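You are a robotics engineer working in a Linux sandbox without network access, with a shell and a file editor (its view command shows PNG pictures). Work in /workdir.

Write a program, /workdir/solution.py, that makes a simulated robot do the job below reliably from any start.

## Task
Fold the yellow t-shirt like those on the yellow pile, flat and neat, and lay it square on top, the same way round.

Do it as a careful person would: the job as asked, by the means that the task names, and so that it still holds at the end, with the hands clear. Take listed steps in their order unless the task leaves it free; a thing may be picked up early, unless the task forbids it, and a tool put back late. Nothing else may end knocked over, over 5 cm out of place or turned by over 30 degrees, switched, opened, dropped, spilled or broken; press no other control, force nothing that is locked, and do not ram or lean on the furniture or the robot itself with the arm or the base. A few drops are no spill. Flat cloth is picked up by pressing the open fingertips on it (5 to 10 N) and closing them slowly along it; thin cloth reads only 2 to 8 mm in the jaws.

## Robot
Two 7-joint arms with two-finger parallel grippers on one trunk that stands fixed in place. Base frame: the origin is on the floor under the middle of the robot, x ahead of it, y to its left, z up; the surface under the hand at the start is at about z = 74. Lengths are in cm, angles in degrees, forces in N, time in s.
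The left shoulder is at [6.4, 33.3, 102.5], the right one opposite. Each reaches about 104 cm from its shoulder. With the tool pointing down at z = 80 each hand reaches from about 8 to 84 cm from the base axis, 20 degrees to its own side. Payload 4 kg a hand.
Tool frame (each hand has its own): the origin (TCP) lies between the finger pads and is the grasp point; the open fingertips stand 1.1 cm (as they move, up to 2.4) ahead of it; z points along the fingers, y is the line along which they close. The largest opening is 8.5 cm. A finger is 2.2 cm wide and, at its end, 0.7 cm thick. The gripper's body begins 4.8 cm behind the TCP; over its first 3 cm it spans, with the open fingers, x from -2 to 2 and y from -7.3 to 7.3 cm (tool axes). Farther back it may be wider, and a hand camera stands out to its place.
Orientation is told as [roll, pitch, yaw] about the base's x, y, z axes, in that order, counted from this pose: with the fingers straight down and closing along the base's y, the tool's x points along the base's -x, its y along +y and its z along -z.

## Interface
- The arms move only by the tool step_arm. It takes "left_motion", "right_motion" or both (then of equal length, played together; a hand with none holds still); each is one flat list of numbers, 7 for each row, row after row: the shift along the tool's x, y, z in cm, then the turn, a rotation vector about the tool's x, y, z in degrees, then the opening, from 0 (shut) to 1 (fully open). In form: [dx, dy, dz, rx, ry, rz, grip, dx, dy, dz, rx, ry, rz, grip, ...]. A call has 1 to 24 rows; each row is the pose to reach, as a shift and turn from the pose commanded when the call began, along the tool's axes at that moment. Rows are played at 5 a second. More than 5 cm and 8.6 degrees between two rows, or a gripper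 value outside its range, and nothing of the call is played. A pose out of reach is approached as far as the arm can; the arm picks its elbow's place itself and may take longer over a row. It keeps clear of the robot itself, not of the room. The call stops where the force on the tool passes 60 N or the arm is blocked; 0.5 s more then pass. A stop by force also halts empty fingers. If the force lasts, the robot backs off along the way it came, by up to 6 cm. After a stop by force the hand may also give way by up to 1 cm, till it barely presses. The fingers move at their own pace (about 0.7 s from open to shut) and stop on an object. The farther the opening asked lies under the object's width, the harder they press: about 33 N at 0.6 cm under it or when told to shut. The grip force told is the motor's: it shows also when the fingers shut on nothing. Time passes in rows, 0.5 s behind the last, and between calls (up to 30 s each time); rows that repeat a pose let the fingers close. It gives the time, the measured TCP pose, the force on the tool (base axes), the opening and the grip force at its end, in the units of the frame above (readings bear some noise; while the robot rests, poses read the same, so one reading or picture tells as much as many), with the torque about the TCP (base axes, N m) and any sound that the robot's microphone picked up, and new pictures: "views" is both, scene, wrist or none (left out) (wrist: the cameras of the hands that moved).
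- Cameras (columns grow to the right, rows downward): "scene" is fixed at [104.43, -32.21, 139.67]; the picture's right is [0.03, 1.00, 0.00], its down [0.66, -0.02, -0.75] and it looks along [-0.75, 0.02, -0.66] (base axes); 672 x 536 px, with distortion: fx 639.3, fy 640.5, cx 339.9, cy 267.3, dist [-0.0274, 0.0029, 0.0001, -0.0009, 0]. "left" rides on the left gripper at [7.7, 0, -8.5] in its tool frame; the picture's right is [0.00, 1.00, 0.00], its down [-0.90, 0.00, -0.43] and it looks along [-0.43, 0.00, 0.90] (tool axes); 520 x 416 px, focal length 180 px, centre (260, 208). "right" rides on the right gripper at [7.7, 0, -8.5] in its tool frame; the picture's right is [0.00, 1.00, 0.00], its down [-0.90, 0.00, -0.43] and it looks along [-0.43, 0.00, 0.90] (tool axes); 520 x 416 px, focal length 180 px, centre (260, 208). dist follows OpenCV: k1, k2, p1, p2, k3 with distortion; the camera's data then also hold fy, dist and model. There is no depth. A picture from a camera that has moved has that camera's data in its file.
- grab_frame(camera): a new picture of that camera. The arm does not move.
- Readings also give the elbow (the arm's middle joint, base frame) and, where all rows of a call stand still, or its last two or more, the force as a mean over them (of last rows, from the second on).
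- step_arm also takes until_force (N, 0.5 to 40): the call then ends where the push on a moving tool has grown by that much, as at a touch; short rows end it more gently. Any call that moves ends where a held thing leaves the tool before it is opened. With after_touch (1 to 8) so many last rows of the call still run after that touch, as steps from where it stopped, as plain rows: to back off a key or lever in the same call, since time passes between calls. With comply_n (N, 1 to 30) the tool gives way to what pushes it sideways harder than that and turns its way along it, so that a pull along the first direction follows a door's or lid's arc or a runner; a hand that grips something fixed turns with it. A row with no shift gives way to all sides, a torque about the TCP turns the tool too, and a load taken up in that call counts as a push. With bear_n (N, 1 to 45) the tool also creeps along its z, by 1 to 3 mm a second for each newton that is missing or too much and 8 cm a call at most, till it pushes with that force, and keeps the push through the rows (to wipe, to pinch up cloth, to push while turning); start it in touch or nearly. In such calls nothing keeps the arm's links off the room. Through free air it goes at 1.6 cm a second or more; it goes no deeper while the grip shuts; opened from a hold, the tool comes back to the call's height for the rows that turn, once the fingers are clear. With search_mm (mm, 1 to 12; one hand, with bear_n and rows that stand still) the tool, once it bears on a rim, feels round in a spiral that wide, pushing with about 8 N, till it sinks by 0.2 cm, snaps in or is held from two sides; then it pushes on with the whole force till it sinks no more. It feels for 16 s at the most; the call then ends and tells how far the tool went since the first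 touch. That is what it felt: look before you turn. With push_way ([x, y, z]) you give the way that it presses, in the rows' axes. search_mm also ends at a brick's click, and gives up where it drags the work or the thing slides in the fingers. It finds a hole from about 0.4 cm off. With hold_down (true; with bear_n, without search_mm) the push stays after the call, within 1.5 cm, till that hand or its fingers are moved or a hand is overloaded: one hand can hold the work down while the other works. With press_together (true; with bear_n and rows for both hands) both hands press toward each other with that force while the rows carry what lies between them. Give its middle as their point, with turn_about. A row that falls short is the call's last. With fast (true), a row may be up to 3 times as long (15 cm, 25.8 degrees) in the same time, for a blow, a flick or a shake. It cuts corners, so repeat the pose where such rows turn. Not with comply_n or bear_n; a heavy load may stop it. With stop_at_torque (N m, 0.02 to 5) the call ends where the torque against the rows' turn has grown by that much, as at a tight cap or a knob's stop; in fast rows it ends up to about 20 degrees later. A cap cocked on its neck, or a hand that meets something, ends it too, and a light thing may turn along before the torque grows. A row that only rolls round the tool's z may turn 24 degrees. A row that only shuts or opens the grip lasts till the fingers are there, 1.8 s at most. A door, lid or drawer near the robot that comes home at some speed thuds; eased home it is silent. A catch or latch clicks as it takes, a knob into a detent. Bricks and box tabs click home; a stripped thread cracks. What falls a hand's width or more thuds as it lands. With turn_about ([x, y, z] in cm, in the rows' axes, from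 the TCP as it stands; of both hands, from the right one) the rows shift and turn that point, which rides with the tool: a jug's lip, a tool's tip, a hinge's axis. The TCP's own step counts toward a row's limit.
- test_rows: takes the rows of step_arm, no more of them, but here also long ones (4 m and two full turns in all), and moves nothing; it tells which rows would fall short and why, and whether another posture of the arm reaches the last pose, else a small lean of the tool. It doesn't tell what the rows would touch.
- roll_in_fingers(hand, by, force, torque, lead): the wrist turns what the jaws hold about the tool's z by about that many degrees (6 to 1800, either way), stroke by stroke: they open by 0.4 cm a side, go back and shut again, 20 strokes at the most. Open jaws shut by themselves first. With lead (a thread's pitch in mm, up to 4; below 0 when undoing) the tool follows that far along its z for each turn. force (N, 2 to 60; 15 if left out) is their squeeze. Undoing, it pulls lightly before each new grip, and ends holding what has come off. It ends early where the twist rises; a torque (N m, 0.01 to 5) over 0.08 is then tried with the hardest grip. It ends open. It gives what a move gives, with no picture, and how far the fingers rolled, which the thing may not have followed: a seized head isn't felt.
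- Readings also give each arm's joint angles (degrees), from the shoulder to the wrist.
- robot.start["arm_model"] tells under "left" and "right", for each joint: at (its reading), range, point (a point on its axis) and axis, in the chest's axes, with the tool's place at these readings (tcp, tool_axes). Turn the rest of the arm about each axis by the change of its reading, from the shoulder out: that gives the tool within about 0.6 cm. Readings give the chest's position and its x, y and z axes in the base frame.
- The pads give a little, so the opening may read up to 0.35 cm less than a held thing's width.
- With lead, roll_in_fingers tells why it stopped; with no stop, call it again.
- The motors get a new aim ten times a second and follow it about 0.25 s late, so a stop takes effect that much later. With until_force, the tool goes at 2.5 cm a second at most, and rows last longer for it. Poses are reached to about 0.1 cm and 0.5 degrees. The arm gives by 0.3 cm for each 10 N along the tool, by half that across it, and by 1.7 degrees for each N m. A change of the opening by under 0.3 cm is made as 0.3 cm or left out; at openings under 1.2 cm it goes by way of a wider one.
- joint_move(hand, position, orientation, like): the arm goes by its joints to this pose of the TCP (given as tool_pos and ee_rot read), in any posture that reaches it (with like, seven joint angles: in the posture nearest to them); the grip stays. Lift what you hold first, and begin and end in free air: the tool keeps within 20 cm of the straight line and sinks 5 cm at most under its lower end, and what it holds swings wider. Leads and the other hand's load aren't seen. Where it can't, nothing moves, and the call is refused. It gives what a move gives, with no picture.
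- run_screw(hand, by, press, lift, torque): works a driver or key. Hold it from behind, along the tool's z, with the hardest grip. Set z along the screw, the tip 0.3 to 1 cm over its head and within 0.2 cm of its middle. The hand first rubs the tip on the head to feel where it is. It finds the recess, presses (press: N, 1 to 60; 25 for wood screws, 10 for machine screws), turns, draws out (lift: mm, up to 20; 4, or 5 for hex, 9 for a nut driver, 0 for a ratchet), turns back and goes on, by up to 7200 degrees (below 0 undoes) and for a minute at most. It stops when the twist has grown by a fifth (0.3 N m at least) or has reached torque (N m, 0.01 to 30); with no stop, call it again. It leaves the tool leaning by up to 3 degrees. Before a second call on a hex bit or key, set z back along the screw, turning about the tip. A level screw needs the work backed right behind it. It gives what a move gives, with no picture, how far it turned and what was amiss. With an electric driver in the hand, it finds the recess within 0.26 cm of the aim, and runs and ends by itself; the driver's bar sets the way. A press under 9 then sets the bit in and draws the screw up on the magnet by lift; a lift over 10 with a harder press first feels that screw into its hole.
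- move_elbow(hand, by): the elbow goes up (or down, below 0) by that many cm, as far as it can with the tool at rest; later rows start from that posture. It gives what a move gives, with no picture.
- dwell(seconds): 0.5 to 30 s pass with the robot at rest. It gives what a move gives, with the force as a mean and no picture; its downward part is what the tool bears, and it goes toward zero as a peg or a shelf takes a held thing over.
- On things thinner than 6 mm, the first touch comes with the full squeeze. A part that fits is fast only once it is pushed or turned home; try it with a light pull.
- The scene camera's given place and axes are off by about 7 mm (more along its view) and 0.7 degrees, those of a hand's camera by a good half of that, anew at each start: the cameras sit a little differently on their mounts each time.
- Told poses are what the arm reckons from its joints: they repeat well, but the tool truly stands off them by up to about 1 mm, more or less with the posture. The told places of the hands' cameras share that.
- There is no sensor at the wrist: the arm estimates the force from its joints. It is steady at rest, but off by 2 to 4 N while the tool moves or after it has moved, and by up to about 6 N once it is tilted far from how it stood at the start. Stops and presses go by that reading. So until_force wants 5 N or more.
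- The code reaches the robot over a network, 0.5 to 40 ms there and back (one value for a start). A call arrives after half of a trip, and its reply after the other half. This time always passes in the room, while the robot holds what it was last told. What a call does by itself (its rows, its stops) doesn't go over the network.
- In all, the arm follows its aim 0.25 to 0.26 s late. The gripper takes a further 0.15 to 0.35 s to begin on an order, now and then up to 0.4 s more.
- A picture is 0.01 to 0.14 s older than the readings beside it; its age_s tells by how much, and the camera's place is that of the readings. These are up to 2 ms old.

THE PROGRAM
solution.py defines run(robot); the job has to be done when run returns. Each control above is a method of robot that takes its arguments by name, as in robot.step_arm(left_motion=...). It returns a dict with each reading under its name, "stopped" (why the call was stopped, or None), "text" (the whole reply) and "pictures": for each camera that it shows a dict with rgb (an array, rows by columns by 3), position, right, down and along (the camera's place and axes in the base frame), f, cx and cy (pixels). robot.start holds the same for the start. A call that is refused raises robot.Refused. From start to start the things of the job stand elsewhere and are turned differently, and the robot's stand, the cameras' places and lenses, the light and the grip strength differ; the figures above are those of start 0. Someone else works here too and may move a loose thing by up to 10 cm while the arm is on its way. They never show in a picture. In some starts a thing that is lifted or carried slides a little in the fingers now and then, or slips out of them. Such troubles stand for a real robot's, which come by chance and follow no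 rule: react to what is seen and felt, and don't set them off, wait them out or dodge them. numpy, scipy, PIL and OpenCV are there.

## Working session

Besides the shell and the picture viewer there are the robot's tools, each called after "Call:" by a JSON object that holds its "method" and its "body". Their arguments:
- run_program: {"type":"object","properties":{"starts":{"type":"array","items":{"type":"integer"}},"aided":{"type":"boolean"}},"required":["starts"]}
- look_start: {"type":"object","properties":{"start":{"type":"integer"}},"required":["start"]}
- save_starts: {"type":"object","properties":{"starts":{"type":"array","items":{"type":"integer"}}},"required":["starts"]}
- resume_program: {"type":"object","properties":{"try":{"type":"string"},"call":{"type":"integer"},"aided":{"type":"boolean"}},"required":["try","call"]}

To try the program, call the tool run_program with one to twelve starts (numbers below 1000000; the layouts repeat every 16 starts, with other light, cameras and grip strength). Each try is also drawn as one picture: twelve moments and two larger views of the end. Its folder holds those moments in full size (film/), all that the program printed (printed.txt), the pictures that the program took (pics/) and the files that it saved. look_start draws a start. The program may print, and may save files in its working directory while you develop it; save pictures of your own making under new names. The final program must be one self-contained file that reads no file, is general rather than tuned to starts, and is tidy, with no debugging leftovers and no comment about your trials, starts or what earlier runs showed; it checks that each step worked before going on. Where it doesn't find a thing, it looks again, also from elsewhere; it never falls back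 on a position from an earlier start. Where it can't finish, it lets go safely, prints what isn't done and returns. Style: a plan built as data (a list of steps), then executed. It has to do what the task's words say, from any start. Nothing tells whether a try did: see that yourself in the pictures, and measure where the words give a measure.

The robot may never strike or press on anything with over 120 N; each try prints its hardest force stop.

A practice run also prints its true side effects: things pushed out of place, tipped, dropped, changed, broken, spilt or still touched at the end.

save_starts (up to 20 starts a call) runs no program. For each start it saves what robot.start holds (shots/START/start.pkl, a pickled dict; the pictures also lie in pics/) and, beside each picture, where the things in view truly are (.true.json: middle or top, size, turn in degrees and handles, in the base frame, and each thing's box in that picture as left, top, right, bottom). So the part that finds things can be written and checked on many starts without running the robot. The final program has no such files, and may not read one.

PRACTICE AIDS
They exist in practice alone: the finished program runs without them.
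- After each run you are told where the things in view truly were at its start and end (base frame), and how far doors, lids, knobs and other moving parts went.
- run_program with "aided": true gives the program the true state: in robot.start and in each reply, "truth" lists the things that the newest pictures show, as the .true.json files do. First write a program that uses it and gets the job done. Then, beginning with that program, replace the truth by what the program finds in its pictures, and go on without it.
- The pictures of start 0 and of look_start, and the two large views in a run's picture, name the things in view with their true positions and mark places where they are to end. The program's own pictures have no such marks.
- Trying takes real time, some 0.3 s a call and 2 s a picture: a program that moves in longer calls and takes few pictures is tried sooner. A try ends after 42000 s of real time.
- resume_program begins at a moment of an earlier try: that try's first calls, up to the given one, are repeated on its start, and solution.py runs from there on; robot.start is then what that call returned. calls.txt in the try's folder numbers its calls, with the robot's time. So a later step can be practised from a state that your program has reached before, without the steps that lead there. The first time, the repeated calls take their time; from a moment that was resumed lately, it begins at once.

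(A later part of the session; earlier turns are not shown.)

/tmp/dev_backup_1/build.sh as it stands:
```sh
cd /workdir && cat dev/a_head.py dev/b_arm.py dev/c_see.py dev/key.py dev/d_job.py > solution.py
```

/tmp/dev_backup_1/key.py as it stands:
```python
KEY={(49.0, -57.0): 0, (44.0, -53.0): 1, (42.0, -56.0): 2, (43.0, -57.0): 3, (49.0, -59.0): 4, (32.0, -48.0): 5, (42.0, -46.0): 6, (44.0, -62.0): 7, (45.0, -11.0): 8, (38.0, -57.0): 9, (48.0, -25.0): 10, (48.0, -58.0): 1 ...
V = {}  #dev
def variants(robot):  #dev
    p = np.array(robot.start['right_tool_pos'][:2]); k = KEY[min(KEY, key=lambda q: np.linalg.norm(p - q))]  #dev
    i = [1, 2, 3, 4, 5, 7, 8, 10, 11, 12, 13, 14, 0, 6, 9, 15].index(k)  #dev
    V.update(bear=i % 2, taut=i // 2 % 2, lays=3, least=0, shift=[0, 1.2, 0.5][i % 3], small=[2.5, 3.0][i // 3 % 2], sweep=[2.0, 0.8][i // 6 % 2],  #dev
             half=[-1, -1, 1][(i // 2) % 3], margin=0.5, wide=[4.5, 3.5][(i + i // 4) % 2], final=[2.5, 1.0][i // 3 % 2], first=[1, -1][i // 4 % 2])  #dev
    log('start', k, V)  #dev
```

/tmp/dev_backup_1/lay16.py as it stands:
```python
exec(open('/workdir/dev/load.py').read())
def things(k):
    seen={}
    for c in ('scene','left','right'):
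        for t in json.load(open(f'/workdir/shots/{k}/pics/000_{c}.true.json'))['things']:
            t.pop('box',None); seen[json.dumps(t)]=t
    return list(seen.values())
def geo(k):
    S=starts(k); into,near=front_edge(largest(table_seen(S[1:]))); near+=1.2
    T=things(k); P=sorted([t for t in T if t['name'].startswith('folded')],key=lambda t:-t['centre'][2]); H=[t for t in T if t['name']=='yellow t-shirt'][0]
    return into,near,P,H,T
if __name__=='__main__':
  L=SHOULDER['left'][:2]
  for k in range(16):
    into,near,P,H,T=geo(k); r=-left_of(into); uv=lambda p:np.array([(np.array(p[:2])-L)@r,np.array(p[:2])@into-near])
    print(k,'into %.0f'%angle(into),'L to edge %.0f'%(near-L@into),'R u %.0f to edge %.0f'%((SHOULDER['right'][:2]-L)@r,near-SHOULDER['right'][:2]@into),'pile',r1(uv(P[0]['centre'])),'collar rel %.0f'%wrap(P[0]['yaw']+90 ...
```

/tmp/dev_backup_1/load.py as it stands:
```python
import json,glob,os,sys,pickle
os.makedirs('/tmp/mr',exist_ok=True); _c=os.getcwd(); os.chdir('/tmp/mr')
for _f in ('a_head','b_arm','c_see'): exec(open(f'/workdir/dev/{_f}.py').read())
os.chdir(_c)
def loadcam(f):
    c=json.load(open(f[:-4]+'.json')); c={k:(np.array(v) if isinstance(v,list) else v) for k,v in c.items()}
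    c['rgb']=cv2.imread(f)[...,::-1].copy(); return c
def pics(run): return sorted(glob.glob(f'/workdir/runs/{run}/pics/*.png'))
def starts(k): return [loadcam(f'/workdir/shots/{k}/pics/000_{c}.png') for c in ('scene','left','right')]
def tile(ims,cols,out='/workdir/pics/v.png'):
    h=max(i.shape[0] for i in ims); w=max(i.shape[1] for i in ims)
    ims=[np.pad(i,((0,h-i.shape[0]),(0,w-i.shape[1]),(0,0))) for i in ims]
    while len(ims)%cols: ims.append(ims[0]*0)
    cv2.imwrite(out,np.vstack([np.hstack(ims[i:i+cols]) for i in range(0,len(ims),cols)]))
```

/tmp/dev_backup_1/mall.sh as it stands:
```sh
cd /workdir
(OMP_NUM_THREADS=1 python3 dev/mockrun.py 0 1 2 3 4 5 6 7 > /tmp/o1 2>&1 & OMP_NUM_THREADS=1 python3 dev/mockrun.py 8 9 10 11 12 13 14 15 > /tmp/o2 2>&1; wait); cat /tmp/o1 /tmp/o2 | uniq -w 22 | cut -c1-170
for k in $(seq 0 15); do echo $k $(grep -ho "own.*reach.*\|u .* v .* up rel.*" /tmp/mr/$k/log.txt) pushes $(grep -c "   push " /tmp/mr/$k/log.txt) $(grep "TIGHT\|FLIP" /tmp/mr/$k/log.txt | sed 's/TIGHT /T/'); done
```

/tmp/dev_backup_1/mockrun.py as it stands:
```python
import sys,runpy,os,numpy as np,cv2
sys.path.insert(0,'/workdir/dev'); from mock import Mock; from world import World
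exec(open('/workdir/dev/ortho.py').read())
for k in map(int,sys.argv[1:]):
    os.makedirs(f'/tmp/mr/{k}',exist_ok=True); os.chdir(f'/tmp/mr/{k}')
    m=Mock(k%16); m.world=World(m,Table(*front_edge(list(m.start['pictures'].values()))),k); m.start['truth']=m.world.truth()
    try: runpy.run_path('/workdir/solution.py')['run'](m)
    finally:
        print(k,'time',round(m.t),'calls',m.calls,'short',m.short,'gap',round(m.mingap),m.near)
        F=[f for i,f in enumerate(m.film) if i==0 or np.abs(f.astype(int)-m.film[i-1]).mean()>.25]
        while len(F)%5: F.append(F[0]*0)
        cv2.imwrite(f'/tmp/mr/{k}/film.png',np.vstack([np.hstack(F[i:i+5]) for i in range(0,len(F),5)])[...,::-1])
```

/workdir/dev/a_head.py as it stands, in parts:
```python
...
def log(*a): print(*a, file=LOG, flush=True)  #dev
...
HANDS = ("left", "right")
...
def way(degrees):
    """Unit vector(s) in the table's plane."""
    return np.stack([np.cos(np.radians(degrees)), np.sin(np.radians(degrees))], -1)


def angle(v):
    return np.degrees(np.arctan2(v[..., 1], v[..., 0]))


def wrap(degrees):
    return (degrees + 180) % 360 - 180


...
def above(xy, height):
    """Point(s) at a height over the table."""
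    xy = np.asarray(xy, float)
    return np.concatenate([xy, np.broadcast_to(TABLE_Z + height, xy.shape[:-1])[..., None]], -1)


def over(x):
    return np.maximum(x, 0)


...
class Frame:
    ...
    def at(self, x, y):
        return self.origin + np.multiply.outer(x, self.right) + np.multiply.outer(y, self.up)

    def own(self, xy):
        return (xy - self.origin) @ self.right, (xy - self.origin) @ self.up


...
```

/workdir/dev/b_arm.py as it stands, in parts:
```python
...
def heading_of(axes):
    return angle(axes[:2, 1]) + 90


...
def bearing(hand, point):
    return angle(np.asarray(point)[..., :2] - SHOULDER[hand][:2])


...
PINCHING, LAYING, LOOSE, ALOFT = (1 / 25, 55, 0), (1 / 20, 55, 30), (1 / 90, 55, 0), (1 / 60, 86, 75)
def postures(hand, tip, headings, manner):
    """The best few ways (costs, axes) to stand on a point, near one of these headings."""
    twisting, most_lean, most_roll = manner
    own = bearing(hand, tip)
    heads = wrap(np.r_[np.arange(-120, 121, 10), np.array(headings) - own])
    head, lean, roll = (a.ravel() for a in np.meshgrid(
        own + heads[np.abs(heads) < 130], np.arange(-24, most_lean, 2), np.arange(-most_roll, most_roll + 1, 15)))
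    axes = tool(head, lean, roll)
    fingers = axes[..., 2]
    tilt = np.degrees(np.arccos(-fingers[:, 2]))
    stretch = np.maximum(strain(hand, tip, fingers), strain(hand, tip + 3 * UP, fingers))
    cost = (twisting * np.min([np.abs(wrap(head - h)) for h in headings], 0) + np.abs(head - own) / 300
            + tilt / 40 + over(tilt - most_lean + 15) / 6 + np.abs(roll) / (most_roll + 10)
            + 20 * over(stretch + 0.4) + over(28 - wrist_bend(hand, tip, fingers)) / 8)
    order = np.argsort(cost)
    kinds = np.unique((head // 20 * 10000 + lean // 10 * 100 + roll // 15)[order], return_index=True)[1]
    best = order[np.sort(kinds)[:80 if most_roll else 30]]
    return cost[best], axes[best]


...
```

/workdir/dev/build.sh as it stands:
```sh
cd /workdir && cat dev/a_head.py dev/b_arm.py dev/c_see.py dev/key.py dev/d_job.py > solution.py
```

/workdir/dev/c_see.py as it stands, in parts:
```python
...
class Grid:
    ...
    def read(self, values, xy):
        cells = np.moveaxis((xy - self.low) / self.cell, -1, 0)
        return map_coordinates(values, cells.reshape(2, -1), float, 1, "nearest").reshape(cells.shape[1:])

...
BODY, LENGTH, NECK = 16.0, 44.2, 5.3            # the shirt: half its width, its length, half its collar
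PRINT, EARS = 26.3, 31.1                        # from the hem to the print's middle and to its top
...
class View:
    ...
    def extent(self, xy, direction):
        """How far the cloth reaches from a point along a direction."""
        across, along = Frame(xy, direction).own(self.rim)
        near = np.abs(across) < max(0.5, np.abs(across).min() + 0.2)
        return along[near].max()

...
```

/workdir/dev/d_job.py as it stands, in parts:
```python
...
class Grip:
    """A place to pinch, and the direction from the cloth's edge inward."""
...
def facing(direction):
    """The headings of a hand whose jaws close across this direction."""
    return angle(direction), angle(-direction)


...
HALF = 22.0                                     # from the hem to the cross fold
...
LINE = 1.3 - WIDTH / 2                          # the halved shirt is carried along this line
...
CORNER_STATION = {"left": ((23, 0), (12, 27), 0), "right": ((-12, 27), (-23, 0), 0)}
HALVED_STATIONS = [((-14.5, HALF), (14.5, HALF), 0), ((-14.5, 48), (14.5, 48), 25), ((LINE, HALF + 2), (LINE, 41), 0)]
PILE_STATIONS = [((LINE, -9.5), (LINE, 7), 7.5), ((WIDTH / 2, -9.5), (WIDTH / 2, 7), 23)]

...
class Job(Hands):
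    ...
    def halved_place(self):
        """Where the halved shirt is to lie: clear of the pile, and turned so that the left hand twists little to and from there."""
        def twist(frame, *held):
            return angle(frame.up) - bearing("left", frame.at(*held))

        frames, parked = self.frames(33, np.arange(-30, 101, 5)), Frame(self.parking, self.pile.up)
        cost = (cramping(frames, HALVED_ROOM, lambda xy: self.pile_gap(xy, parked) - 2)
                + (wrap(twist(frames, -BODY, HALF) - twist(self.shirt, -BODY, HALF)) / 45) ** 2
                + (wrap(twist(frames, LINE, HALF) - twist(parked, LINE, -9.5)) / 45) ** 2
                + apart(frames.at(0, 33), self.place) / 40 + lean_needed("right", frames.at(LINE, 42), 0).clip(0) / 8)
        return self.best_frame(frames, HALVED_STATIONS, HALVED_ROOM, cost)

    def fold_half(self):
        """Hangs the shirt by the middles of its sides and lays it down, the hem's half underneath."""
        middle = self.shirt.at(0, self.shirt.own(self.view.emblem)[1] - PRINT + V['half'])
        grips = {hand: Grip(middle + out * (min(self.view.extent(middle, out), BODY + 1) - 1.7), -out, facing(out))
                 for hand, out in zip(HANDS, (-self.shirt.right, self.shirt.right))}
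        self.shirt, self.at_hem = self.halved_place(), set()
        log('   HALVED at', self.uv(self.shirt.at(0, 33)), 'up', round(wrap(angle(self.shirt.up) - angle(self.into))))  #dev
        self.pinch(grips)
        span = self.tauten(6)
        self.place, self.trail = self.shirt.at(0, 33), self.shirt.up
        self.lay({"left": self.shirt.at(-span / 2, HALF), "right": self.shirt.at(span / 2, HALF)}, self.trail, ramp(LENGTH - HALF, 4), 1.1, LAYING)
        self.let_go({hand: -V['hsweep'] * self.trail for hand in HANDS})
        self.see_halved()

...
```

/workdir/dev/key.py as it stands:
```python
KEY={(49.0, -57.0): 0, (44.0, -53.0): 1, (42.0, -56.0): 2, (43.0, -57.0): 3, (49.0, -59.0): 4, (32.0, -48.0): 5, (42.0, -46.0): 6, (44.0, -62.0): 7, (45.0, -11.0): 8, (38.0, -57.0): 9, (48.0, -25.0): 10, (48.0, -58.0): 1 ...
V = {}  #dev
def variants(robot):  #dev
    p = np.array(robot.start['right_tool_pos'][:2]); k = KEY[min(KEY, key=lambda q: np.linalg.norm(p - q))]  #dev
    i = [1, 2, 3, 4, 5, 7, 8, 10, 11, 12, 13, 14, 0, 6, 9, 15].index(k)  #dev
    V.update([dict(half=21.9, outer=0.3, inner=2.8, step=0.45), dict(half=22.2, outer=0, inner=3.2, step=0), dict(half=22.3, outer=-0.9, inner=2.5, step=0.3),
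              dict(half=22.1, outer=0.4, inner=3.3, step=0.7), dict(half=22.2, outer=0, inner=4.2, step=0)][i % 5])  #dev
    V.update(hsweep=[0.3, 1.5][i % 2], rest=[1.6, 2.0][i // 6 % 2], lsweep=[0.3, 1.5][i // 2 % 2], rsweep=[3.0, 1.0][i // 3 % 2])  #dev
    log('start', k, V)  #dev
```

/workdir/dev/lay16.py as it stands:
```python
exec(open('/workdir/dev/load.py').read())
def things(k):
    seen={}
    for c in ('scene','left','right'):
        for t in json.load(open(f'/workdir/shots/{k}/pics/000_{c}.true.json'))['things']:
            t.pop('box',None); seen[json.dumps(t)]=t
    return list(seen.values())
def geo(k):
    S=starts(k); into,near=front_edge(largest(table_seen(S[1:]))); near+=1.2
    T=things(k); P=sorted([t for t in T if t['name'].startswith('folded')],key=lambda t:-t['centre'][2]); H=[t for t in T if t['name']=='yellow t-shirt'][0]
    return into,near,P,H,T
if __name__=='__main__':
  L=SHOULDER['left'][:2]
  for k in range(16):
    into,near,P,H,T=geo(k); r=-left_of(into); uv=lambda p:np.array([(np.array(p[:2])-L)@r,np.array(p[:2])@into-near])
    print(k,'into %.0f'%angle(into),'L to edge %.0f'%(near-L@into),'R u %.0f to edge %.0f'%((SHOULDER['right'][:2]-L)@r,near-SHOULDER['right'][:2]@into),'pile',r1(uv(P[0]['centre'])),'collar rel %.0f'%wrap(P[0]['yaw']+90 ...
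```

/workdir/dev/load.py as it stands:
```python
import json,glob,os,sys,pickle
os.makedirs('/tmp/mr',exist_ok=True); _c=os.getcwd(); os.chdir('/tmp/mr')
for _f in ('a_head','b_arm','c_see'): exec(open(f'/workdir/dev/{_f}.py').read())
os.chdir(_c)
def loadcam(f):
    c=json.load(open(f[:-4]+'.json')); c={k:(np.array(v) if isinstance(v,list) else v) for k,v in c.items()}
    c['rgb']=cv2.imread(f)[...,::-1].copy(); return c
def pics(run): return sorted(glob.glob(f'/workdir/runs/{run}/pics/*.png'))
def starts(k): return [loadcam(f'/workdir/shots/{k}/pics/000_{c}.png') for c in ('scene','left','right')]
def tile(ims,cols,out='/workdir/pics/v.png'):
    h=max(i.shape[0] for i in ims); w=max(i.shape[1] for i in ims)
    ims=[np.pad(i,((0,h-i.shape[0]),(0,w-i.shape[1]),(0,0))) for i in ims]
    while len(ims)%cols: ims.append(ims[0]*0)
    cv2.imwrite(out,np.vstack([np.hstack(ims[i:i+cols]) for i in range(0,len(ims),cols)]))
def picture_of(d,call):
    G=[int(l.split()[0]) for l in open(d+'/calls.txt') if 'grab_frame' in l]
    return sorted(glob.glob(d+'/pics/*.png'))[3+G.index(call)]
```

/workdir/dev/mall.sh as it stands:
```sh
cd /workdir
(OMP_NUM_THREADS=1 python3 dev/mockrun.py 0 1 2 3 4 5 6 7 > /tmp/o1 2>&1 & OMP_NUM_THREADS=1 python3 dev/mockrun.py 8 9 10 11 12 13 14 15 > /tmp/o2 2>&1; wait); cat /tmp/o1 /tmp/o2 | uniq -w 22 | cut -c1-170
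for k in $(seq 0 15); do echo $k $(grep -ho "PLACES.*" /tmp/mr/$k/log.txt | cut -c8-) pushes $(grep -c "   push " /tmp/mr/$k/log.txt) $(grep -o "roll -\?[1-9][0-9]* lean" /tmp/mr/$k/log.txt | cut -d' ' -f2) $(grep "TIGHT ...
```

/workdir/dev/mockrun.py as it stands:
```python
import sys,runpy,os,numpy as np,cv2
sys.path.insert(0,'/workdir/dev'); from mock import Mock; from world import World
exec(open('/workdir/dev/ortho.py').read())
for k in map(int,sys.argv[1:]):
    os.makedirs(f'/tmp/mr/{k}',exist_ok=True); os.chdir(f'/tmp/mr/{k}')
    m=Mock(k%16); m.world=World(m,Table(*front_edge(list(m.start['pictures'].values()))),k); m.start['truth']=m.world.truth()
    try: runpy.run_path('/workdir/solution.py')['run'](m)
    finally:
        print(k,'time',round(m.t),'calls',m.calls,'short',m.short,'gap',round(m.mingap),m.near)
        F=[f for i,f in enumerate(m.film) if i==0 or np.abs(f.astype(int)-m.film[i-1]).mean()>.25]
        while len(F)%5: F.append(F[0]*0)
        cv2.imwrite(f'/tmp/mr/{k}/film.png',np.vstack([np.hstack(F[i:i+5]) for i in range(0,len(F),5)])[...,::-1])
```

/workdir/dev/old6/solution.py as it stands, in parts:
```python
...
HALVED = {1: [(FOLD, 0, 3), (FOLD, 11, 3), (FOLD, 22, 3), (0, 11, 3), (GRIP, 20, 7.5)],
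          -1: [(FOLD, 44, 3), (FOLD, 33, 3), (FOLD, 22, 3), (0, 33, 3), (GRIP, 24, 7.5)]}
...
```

```bash
cd /workdir; python3 - <<'E'
s=open('dev/d_job.py').read()
s=s.replace("twist(self.shirt, -BODY, HALF)) / 45) ** 2","twist(self.shirt, -BODY, HALF)) / 75) ** 2")
s=s.replace("HALVED_STATIONS = [((-14.5, HALF), (14.5, HALF), 0), ((-14.5, 48), (14.5, 48), 25), ((LINE, HALF + 2), (LINE, 41), 0)]",
"HALVED_STATIONS = [((-14.5, HALF), (14.5, HALF), 0), ((-14.5, 48), (14.5, 48), 25),\n                   ((LINE, HALF + 2), (LINE, 41), 0), ((LINE, HALF + 2), (LINE, 41), 20)]")
old=s[s.index("        middle = self.shirt.at(0, self.shirt.own(self.view.emblem)[1]"):s.index("        log('   HALVED at'")]
new='''        flat, self.shirt, self.at_hem = self.shirt, self.halved_place(), set()
        middle = flat.at(0, flat.own(self.view.emblem)[1] - PRINT + V['half'])
        headings = facing(way(angle(flat.right) - 0.35 * wrap(angle(self.shirt.up) - angle(flat.up))))
        grips = {hand: Grip(middle + out * (min(self.view.extent(middle, out), BODY + 1) - 1.7), -out, headings)
                 for hand, out in zip(HANDS, (-flat.right, flat.right))}
'''
s=s.replace(old,new)
open('dev/d_job.py','w').write(s)
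E
cat > dev/mh.sh <<'E'
for k in $(seq 0 15); do echo $k $(grep -h "HALVED at" /tmp/mr/$k/log.txt) $(grep -A6 "HALVED at" /tmp/mr/$k/log.txt | grep -o "head [-0-9]* lean [-0-9]*\( roll [-0-9]*\)\?" | sed 's/head //;s/ lean /\//;s/ roll /\//') '|' $(grep -B4 "fold the shirt's sides" /tmp/mr/$k/log.txt | grep -o "head [-0-9]* lean [-0-9]*"| sed 's/head //;s/ lean /\//') '|' $(grep -B4 "== check the shirt" /tmp/mr/$k/log.txt | grep -o "head [-0-9]* lean [-0-9]* roll [-0-9]*\|turn [-0-9]*"| sed 's/head //;s/ lean /\//;s/ roll /\//') ; done
E
bash dev/build.sh; bash dev/mall.sh | cut -c1-50,120-200 | grep -v "^The shirt"; bash dev/mh.sh
```

```text
0 time 133 calls 102 short 0 gap 19 {}
1 time 165 calls 120 short 0 gap 20 {}
2 time 167 calls 120 short 0 gap 19 {}
3 time 167 calls 120 short 0 gap 19 {}
4 time 171 calls 122 short 0 gap 18 {}
5 time 161 calls 120 short 0 gap 16 {}
6 time 132 calls 102 short 0 gap 17 {}
7 time 163 calls 120 short 0 gap 18 {}
  MOCK: left row 10/24 short by 0.0 cm 3 deg at [ 
Could not fold the shirt in half: short.
  MOCK: left row 6/6 short by 0.0 cm 3 deg at [ 70
  MOCK: left row 5/6 short by 0.0 cm 4 deg at [ 69
  MOCK: left row 1/6 short by 0.0 cm 13 deg at [ 6
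Could not spread the shirt face up: short.
  MOCK: left row 5/6 short by 0.0 cm 6 deg at [ 65
  MOCK: left row 1/6 short by 0.8 cm 13 deg at [ 6
Could not pick up the shirt: the shirt is not on t
  MOCK: left row 5/6 short by 0.4 cm 4 deg at [ 61
  MOCK: left row 1/7 short by 2.8 cm 19 deg at [ 6
Could not pick up the shirt: the shirt is not on t
  MOCK: left row 4/6 short by 0.0 cm 2 deg at [ 64
  MOCK: left row 5/6 short by 0.0 cm 4 deg at [ 64
  MOCK: left row 1/7 short by 1.6 cm 20 deg at [ 6
Could not pick up the shirt: the shirt is not on t
  MOCK: left row 4/6 short by 0.0 cm 2 deg at [ 65
  MOCK: left row 5/6 short by 0.0 cm 3 deg at [ 64
  MOCK: left row 1/7 short by 0.9 cm 19 deg at [ 6
Could not pick up the shirt: the shirt is not on t
  MOCK: left row 4/6 short by 0.0 cm 2 deg at [ 64
  MOCK: left row 5/6 short by 0.0 cm 4 deg at [ 63
  MOCK: left row 1/7 short by 0.8 cm 19 deg at [ 6
Could not pick up the shirt: the shirt is not on t
  MOCK: left row 4/6 short by 0.0 cm 2 deg at [ 63
  MOCK: left row 5/6 short by 0.0 cm 4 deg at [ 63
  MOCK: left row 1/7 short by 0.8 cm 19 deg at [ 6
Not done: pick up the shirt; draw the shirt out; o; fold the shirt in half; bring the pile in reach o
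8 time 173 calls 133 short 49 gap 17 {}
9 time 171 calls 122 short 0 gap 16 {}
10 time 134 calls 102 short 0 gap 17 {}
11 time 163 calls 120 short 0 gap 18 {}
  MOCK: joint_move left
12 time 172 calls 121 short 0 gap 18 {}
13 time 166 calls 120 short 0 gap 18 {}
14 time 168 calls 119 short 0 gap 17 {}
15 time 179 calls 122 short 0 gap 18 {}
0 spot [-0.4, 23.0] up 80 cost 1.4; pile [36.9, 20 late 0.5 pushes 0
1 spot [6.1, 22.8] up 85 cost 1.2; pile [49.6, 30..0 late 0.5 pushes 2 20
2 spot [6.1, 21.7] up 80 cost 1.5; pile [47.6, 27.0 late 0.5 pushes 2
3 spot [6.1, 22.7] up 80 cost 1.2; pile [43.3, 35. late 4.4 pushes 2 20
4 spot [8.7, 22.8] up 85 cost 1.6; pile [51.8, 34. late 0.5 pushes 2 -20
5 spot [8.7, 23.2] up 85 cost 1.6; pile [45.8, 24.0 late 5.1 pushes 2 -5
6 spot [-3.0, 24.7] up 95 cost 2.0; pile [35.4, 29late 0.5 pushes 0
7 spot [3.3, 23.2] up 85 cost 2.0; pile [49.2, 23..0 late 0.5 pushes 2 5
8 spot [33.8, 20.9] up 90 cost 12.4; pile [55.5, 11 late 100.6 pushes 1 -5
9 spot [8.7, 22.6] up 85 cost 1.6; pile [57.3, 34. late 0.5 pushes 2 -15
10 spot [44.6, 23.6] up 75 cost 3.8; pile [81.2, 15 late 1.1 pushes 0
11 spot [5.3, 23.4] up 80 cost 1.1; pile [46.3, 28.0 late 0.5 pushes 2
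12 spot [7.5, 22.8] up 85 cost 1.5; pile [43.9, 300 late 2.9 pushes 2 20 FLIPPED left [75.6, 48.8, 112.7, 89.8, 123.6, -99.8, -128.
13 spot [3.8, 22.3] up 80 cost 1.0; pile [44.7, 340 late 0.5 pushes 2 -30
14 spot [8.1, 23.0] up 85 cost 1.9; pile [60.2, 22.8 late 0.8 pushes 2
15 spot [4.6, 22.1] up 80 cost 1.0; pile [20.0, 34.0 late 47.8 pushes 2
0 HALVED at [-0.5, 14.6] up 0 -28/14 -28/8 -110/0/-15 -110/0/0 | -58/30 45/6 | 30/0/0 turn -15 -73/40/0 30/0/0
1 HALVED at [8.8, 22.7] up 25 -28/13 -28/2 -90/16/0 -90/0/0 | -19/30 73/21 | 37/0/0 turn -36 -55/31/15 37/0/0
2 HALVED at [4.5, 14.7] up 0 -27/14 -27/4 -109/0/-15 -109/0/0 | -45/30 -45/1 | -78/0/0 turn -33 -78/34/-0 -78/-2/0
3 HALVED at [7.4, 21.3] up 25 -36/14 -36/4 -92/12/-0 -92/0/0 | -19/30 71/10 | 37/0/0 turn -30 -49/27/15 41/10/-15
4 HALVED at [10.0, 24.2] up 45 -37/21 -37/6 -78/20/0 -78/0/0 | -42/30 -99/-23 | -136/0/0 turn -37 -85/40/0 -136/-22/-0
5 HALVED at [11.4, 26.1] up 50 -38/22 -38/6 -74/24/0 -74/0/0 | -25/40 5/10 | -17/0/0 turn -21 -46/19/30 -17/-2/-15
6 HALVED at [2.4, 16.1] up 10 -9/30 -9/18 -97/8/0 -97/0/0 | -42/20 58/11 | 59/0/0 turn 2 -42/38/15 59/0/0
7 HALVED at [5.9, 14.7] up 5 -22/24 -22/14 -104/0/-15 -104/0/0 | -39/30 51/10 | 31/0/0 turn -21 -60/38/0 31/10/0
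8 HALVED at [33.6, 14.9] up 0 -148/10 44/40 142/-14/3 | 168/-23 29/20 |
9 HALVED at [10.0, 24.1] up 45 -37/22 -37/6 -78/20/0 -78/0/0 | -22/40 -0/10 | -43/0/0 turn -42 -64/31/30 -43/-2/0
10 HALVED at [42.6, 15.6] up -5 12/40 12/30 -70/0/0 -70/0/0 | -3/40 -94/-20 | -108/-2/-15 turn -10 -12/22/30 -108/-22/0
11 HALVED at [3.7, 16.3] up 5 -29/14 -29/4 -106/18/0 -106/0/0 | -40/20 51/6 | 20/0/0 turn -31 -71/36/-0 20/0/0
12 HALVED at [7.4, 17.1] up 15 -25/22 -25/8 -97/20/0 -97/0/0 | -29/30 -29/4 | -50/0/0 turn -21 -50/29/15 -50/-2/0
13 HALVED at [8.0, 23.8] up 25 -35/10 -35/2 -92/16/0 -92/0/0 | -20/30 -109/-14 | -128/0/0 turn -20 -40/19/30 -129/-22/0
14 HALVED at [10.8, 25.9] up 60 -42/22 -42/10 -67/24/-0 -67/0/0 | -34/40 15/10 | -16/0/0 turn -31 -83/40/0 -16/-2/0
15 HALVED at [3.1, 15.0] up 5 -28/12 -28/2 -106/10/0 -106/0/0 | -39/20 51/4 | 17/0/0 turn -34 -74/40/-0 17/0/0
```

```bash
cd /workdir; grep -c FLIPPED runs/006_*/log.txt runs/00[78]*/log.txt; grep -h "SHORT\|TIGHT" runs/006_*/log.txt | cut -c1-200 | head -20; grep -h "^    l:" runs/006_*/log.txt | sed 's/F\[.*\] w/w/' | awk '{print}' | sort -t'[' -k3 | awk 'NR%4==0' | cut -c1-120 | head -50
```

```text
runs/006_start1/log.txt:1
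runs/006_start10/log.txt:0
runs/006_start11/log.txt:0
runs/006_start12/log.txt:1
runs/006_start13/log.txt:1
runs/006_start14/log.txt:0
runs/006_start2/log.txt:1
runs/006_start3/log.txt:0
runs/006_start4/log.txt:0
runs/006_start5/log.txt:0
runs/006_start7/log.txt:0
runs/006_start8/log.txt:0
   TIGHT 56 2.7
    l: [49.2, 49.0, 106.0] head 21 lean 12 roll 0 w8.51 q[-28, 12, -10, 88, 2, 68, -2] 
    l: [49.2, 49.2, 106.1] head 20 lean 12 roll -0 w8.51 q[-4, 11, 21, 89, -5, 69, 5] 
    l: [49.6, 48.4, 105.9] head 19 lean 12 roll 0 w8.5 q[12, 13, 40, 89, -10, 70, 10] 
    l: [91.3, 14.3, 75.9] head 7 lean 33 roll 0 w0.39 q[21, 75, 15, 33, -1, 43, -28] 
    l: [55.9, -1.2, 75.4] head -76 lean 20 roll -0 w0.16 q[26, 49, 0, 90, -30, 32, 74] 
    l: [77.2, -18.9, 74.8] head -54 lean 40 roll 0 w0.0 q[34, 73, 13, 45, -51, 32, 57] 
    l: [73.1, -17.8, 75.8] head -7 lean 28 roll -0 w0.2 q[38, 77, -25, 28, 48, 58, -52] 
    l: [72.2, -11.4, 75.5] head -4 lean 18 roll 0 w0.24 q[48, 76, 48, 32, -40, 65, -23] 
    l: [76.1, -11.9, 75.4] head -3 lean 26 roll -0 w0.19 q[48, 78, 45, 31, -33, 56, -27] 
    l: [74.0, -14.9, 75.4] head -5 lean 26 roll -0 w0.25 q[50, 78, 45, 30, -32, 58, -29] 
    l: [72.4, -19.6, 75.9] head -19 lean 26 roll -0 w0.26 q[51, 77, 41, 30, -33, 54, -16] 
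    l: [77.1, -11.5, 75.5] head -2 lean 28 roll 0 w0.27 q[51, 80, 61, 34, -50, 57, -24] 
    l: [58.8, -29.0, 111.1] head -15 lean 19 roll 30 w0.33 q[53, 51, 38, 26, -47, 75, -28] 
    l: [58.0, -47.2, 75.7] head -47 lean 48 roll -0 w0.24 q[53, 86, -41, 26, -104, -34, 134] 
    l: [71.3, -23.9, 75.9] head -21 lean 30 roll 0 w0.27 q[54, 78, 43, 29, -35, 51, -16] 
    l: [73.7, -18.9, 76.1] head -8 lean 30 roll 0 w0.24 q[55, 79, 53, 30, -39, 54, -28] 
    l: [50.5, -55.6, 97.7] head -83 lean 70 roll 0 w0.64 q[57, 72, 10, 30, -80, 32, 79] 
    l: [74.1, -19.3, 75.9] head -8 lean 32 roll -0 w0.3 q[57, 82, 62, 31, -48, 55, -27] 
    l: [48.0, 14.0, 106.0] head -25 lean 12 roll -0 w8.53 q[61, 13, 48, 90, -12, 70, 12] 
    l: [71.5, -40.8, 75.2] head -37 lean 56 roll 0 w0.0 q[61, 91, 59, 21, -50, 23, -13] 
    l: [63.6, -39.4, 84.8] head -47 lean 44 roll -2 w0.23 q[63, 72, 37, 36, -41, 35, 10] 
    l: [47.8, 13.2, 106.1] head -26 lean 12 roll 0 w8.51 q[64, 14, 50, 89, -14, 70, 14] 
    l: [47.7, 13.4, 105.9] head -25 lean 12 roll -0 w8.53 q[66, 15, 53, 90, -15, 70, 14] 
    l: [33.0, -51.4, 82.7] head -104 lean 42 roll -0 w0.76 q[66, 73, 16, 32, -53, 51, 64] 
    l: [48.1, 13.5, 106.1] head -25 lean 12 roll -0 w8.51 q[67, 15, 55, 89, -15, 71, 15] 
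    l: [48.1, 13.9, 106.0] head -24 lean 12 roll -0 w8.49 q[67, 15, 56, 90, -15, 70, 14] 
    l: [58.7, -42.7, 75.6] head -45 lean 40 roll -0 w0.34 q[68, 82, 49, 31, -50, 37, 0] 
    l: [47.8, 13.1, 106.3] head -26 lean 12 roll 0 w8.51 q[69, 16, 59, 89, -17, 72, 17] 
    l: [53.8, -44.9, 75.7] head -46 lean 38 roll 0 w0.29 q[70, 81, 40, 27, -35, 41, -10] 
    l: [54.7, -44.2, 75.5] head -48 lean 40 roll -0 w0.15 q[72, 80, 46, 36, -49, 34, 4] 
    l: [48.1, 14.0, 106.1] head -25 lean 12 roll -0 w8.51 q[73, 18, 67, 90, -20, 72, 20] 
    l: [48.2, 14.0, 105.9] head -25 lean 12 roll 0 w8.51 q[78, 23, 80, 90, -29, 76, 28] 
    l: [49.7, 48.4, 106.0] head 19 lean 12 roll 0 w8.5 q[9, 12, 36, 89, -10, 69, 9] grep: runs/00[78]*/log.txt: No such file or directory
```

```bash
cd /workdir; python3 - <<'E'
exec(open('dev/load.py').read())
ims=[cv2.imread(f'shots/{k}/pics/000_scene.png') for k in (8,10)]+[cv2.resize(np.rot90(cv2.imread(f),2).copy(),None,fx=1.3,fy=1.3) for f in ('runs/006_start8/map.png','/tmp/mr/8/map.png')]
tile(ims,2)
E
cat /tmp/plan_real.py
```

```text
import sys,os,glob,pickle,json
exec(open('/workdir/dev/lay16.py').read().split("if __name__")[0])
os.chdir('/tmp/mr')
exec(open('/workdir/dev/key.py').read()); exec(open('/workdir/dev/d_job.py').read())
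log=print
ims=[]
for d in sorted(glob.glob('/workdir/runs/005_start*'),key=lambda d:int(d.split('start')[-1])):
    k=int(d.split('start')[-1])
    class R: start=pickle.load(open(f'/workdir/shots/{k}/start.pkl','rb'))
    log=lambda *a:None
    variants(R); j=Job(R); log=print
    j.into,near=front_edge(largest(table_seen(j.shots))); j.edge=near+1.2
    j.shots+=[loadcam(glob.glob(d+f'/pics/*_{h}.png')[0] if 0 else d+f'/pics/00{i}_{h}.png') for i,h in ((2,'left'),(3,'right'))]
    j.map_table(); _,_,P,H,T=geo(k)
    j.pile=Frame(np.array(P[0]['centre'][:2]),way(P[0]['yaw']+90)); j.half=np.array([9.45,11.45]); j.top=6.2
    print(k,end=' '); j.choose_places()
    im=np.zeros(ROOM.xy.shape[:2]+(3,),np.uint8); im[j.inside>0]=(120,160,120); im[j.room<0]=(160,60,40)
    px=lambda p:((p-ROOM.low)*2)[...,::-1].astype(np.int32)
    for f,c in ((j.pile,(0,200,255)),(Frame(j.parking,j.pile.up),(0,0,255))): cv2.polylines(im,[px(f.at(*(CORNERS*j.half).T))],True,c,2)
    Hf=[(0,0),(15.7,0),(15.7,29.5),(22,27.4),(26,35.6),(14.2,41.9),(5.3,44.8),(0,42.8)]; PP=np.array(Hf+[(-x,y) for x,y in Hf[::-1]])
    cv2.polylines(im,[px(j.spot.at(*PP.T))],True,(255,255,255),1); cv2.polylines(im,[px(j.view.rim)],True,(0,255,255),1)
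    for h in HANDS: cv2.circle(im,tuple(map(int,px(SHOULDER[h][:2]))),6,(255,0,255),-1)
    im=im[::-1,::-1][40:,60:460].copy(); cv2.putText(im,str(k),(5,25),0,.8,(255,255,255),2); ims.append(im)
tile(ims,4)
```

View /workdir/pics/v.png

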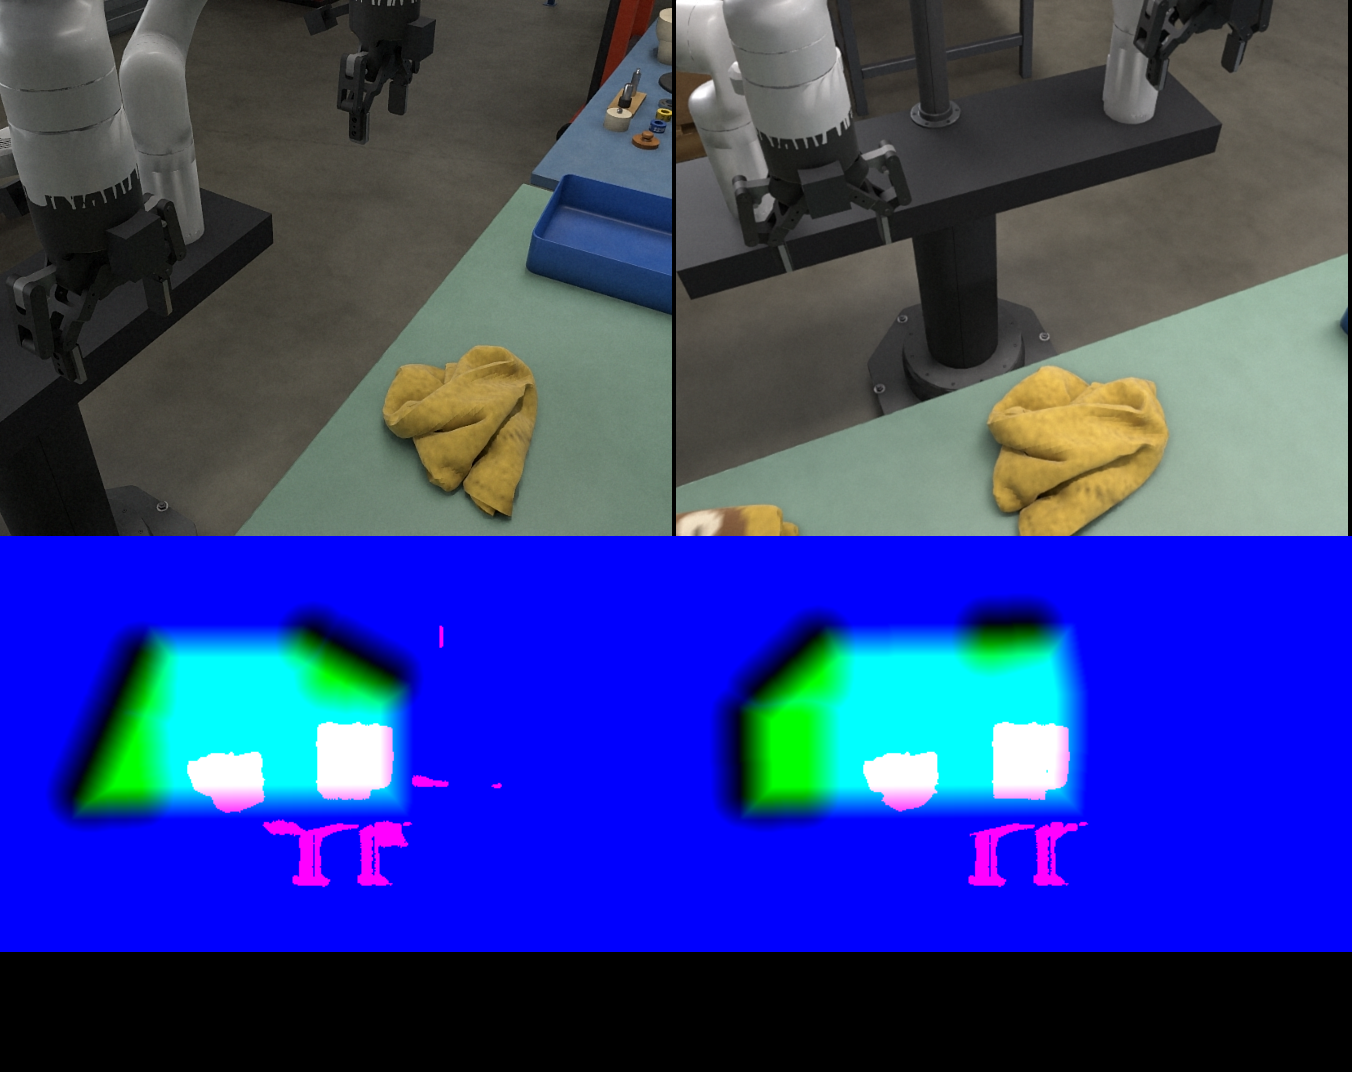

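```bash
cd /workdir; grep -A8 "HALVED at" /tmp/mr/8/log.txt | head -12 | cut -c1-160; cat > /tmp/p8.py <<'E'
exec(open('/workdir/dev/load.py').read())
tips={'left':above(np.array([58.,0]),.35),'right':above(np.array([87.,0]),.35)}
for h in HANDS:
    c,a=postures(h,tips[h],[31,-149],PINCHING)
    print(h,bearing(h,tips[h]),[(round(x,1),round(wrap(heading_of(y))),round(np.degrees(np.arcsin(y[2,0])))) for x,y in zip(c[:10],a[:10])])
E
python3 /tmp/p8.py
```

```text
   HALVED at [33.6, 14.9] up 0
   pinch left at [56.6, 1.5, 74.5] head -148 lean 10 shift 0.8 touch (-0.43, np.float64(11.7)) F 0 15.3 width 0.46 t=116.1
   pinch right at [85.7, 2.2, 75.1] head 44 lean 40 shift 1.1 touch (-0.42, np.float64(9.8)) F 0 15.4 width 0.46 t=116.1
   tauten 28.1 -> 29.4 taut True F [0, 0, 0] [0, 0, 0] w 0.46 0.46
   SETBACK short
[78] setback t=120.8 
    l: [70.9, 12.3, 98.7] head 142 lean -14 roll 3 F[0, 0, 0] w0.46 q[-6, 58, -74, 51, 60, 85, 175] 
    r: [84.9, -10.9, 98.7] head -19 lean 31 roll -13 F[0, 0, 0] w0.46 q[25, 51, 16, 45, -3, 52, -40]
== spread the shirt face up t=125.5 call 82
left -32.578420698747706 [(np.float64(0.2), 31, 0), (np.float64(0.3), 31, -2), (np.float64(0.4), -149, 0), (np.float64(0.4), -149, -2), (np.float64(0.5), 31, 10), (np.float64(0.5), 31, -12), (np.float64(0.6), -149, 10), (np.float64(0.7), -149, -12), (np.float64(0.7), 17, 0), (np.float64(0.7), 31, 20)]
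right 22.276629426944712 [(np.float64(0.8), 31, 30), (np.float64(1.3), 42, 32), (np.float64(1.5), 42, 40), (np.float64(1.5), 12, 30), (np.float64(2.0), 32, 40), (np.float64(2.2), 2, 40), (np.float64(2.5), -8, 36), (np.float64(2.6), -8, 40), (np.float64(3.2), 62, 44), (np.float64(3.9), 52, 50)]
```

```bash
cd /workdir; python3 - <<'E'
s=open('dev/b_arm.py').read()
s=s.replace("""+ np.abs(head - own) / 300
            + tilt / 40""","""+ np.abs(head - own) / 300
            + over(np.abs(head - own) - 90) / 10 + tilt / 40""")
open('dev/b_arm.py','w').write(s)
E
bash dev/build.sh; bash dev/mall.sh | cut -c1-50,120-200 | grep -v "^The shirt"; bash dev/mh.sh
```

```text
0 time 132 calls 102 short 0 gap 19 {}
1 time 164 calls 120 short 0 gap 19 {}
2 time 166 calls 120 short 0 gap 18 {}
3 time 166 calls 120 short 0 gap 18 {}
4 time 171 calls 122 short 0 gap 18 {}
5 time 162 calls 120 short 0 gap 16 {}
6 time 132 calls 102 short 0 gap 17 {}
7 time 163 calls 120 short 0 gap 18 {}
8 time 171 calls 120 short 0 gap 16 {}
9 time 170 calls 122 short 0 gap 16 {}
10 time 133 calls 102 short 0 gap 17 {}
11 time 163 calls 120 short 0 gap 18 {}
  MOCK: joint_move left
12 time 172 calls 121 short 0 gap 18 {}
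13 time 166 calls 120 short 0 gap 18 {}
14 time 146 calls 107 short 0 gap 17 {}
15 time 179 calls 122 short 0 gap 18 {}
0 spot [-0.4, 23.0] up 80 cost 1.4; pile [36.9, 20 late 0.5 pushes 0
1 spot [6.1, 22.8] up 85 cost 1.2; pile [49.6, 30..0 late 0.5 pushes 2 20
2 spot [6.1, 21.7] up 80 cost 1.5; pile [47.6, 27.0 late 0.5 pushes 2
3 spot [6.1, 22.7] up 80 cost 1.2; pile [43.3, 35. late 4.4 pushes 2 20
4 spot [8.7, 22.8] up 85 cost 1.6; pile [51.8, 34. late 0.5 pushes 2 -20
5 spot [8.7, 23.2] up 85 cost 1.6; pile [45.8, 24.0 late 5.1 pushes 2 -5
6 spot [-3.0, 24.7] up 95 cost 2.0; pile [35.4, 29late 0.5 pushes 0
7 spot [3.3, 23.2] up 85 cost 2.0; pile [49.2, 23..0 late 0.5 pushes 2 5
8 spot [33.8, 20.9] up 90 cost 12.4; pile [55.5, 11 late 100.6 pushes 2 -5
9 spot [8.7, 22.6] up 85 cost 1.6; pile [57.3, 34. late 0.5 pushes 2 -15
10 spot [44.6, 23.6] up 75 cost 3.8; pile [81.2, 15 late 1.1 pushes 0
11 spot [5.3, 23.4] up 80 cost 1.1; pile [46.3, 28.0 late 0.5 pushes 2
12 spot [7.5, 22.8] up 85 cost 1.5; pile [43.9, 300 late 2.9 pushes 2 20 FLIPPED left [75.7, 48.8, 112.8, 89.9, 123.6, -99.8, -128.
13 spot [3.8, 22.3] up 80 cost 1.0; pile [44.7, 340 late 0.5 pushes 2 -30
14 spot [8.1, 23.0] up 85 cost 1.9; pile [60.2, 22.8 late 0.8 pushes 2
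15 spot [4.6, 22.1] up 80 cost 1.0; pile [20.0, 34.0 late 47.8 pushes 2
0 HALVED at [-0.5, 14.6] up 0 -27/14 -27/8 -110/0/-15 -84/0/0 | -58/30 45/6 | 30/0/0 turn -15 -73/40/0 30/0/0
1 HALVED at [8.8, 22.7] up 25 -28/14 -28/4 -90/16/-0 -90/0/0 | -20/30 73/21 | 34/0/0 turn -35 -55/31/15 38/0/0
2 HALVED at [4.5, 14.7] up 0 -26/12 -26/2 -109/0/-15 -89/0/0 | -45/20 -45/0 | -78/0/0 turn -33 -78/34/-0 -78/-2/0
3 HALVED at [7.4, 21.3] up 25 -35/14 -35/4 -92/12/0 -92/0/0 | -19/30 71/10 | 37/0/0 turn -30 -50/29/15 41/10/-15
4 HALVED at [10.0, 24.2] up 45 -36/22 -36/6 -78/20/0 -78/0/0 | -42/30 -99/-23 | -130/0/0 turn -37 -79/36/15 -130/-22/0
5 HALVED at [11.4, 26.1] up 50 -38/21 -38/6 -74/24/0 -74/0/0 | -25/40 5/10 | -17/0/0 turn -21 -46/19/30 -17/-2/-15
6 HALVED at [2.4, 16.1] up 10 -9/30 -9/18 -97/8/0 -91/0/0 | -42/20 58/11 | 50/0/0 turn 2 -42/38/15 59/0/0
7 HALVED at [5.9, 14.7] up 5 -22/24 -22/14 -104/0/-15 -96/0/0 | -40/30 51/8 | 31/0/0 turn -20 -60/38/0 31/10/0
8 HALVED at [33.6, 14.9] up 0 18/40 32/30 -74/0/0 -61/0/0 | 0/40 21/19 | 17/30/0 turn -4 -4/29/15 17/17/-15
9 HALVED at [10.0, 24.1] up 45 -36/22 -36/6 -78/20/0 -78/0/0 | -22/40 -1/10 | -43/0/0 turn -42 -64/31/30 -43/-2/0
10 HALVED at [42.6, 15.6] up -5 12/40 12/30 -71/0/0 -70/0/0 | -13/42 73/15 | 38/20/-0 turn -9 -22/35/15 63/10/-0
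11 HALVED at [3.7, 16.3] up 5 -29/14 -29/2 -106/18/0 -91/0/0 | -40/20 51/5 | 20/0/0 turn -31 -71/40/0 20/0/0
12 HALVED at [7.4, 17.1] up 15 -26/22 -26/8 -97/20/0 -97/0/0 | -29/30 -29/4 | -50/0/0 turn -21 -50/29/15 -50/-2/0
13 HALVED at [8.0, 23.8] up 25 -36/10 -36/2 -93/16/0 -93/0/0 | -20/30 71/12 | 38/0/0 turn -20 -40/19/30 52/0/-15
14 HALVED at [10.8, 25.9] up 60 -41/24 -41/12 -67/26/0 -67/0/0 | -34/40 15/10 | -16/0/0 turn -31 -83/40/0 -16/-2/0
15 HALVED at [3.1, 15.0] up 5 -29/12 -29/2 -106/10/-0 -89/0/0 | -39/20 51/4 | 17/0/0 turn -34 -73/32/-0 17/0/0
```

```bash
cd /workdir; sed -i 's/\[1, 2, 3, 4, 5, 7, 8, 10, 11, 12, 13, 14, 0, 6, 9, 15\]/[0, 1, 2, 3, 5, 6, 8, 9, 10, 13, 14, 15, 4, 7, 11, 12]/' dev/key.py; bash dev/build.sh; python3 dev/mockrun.py 8; mkdir -p dev/old9; cp dev/*.py dev/old9/
```

```text
The shirt lies folded on the pile.
8 time 171 calls 120 short 0 gap 16 {}
```

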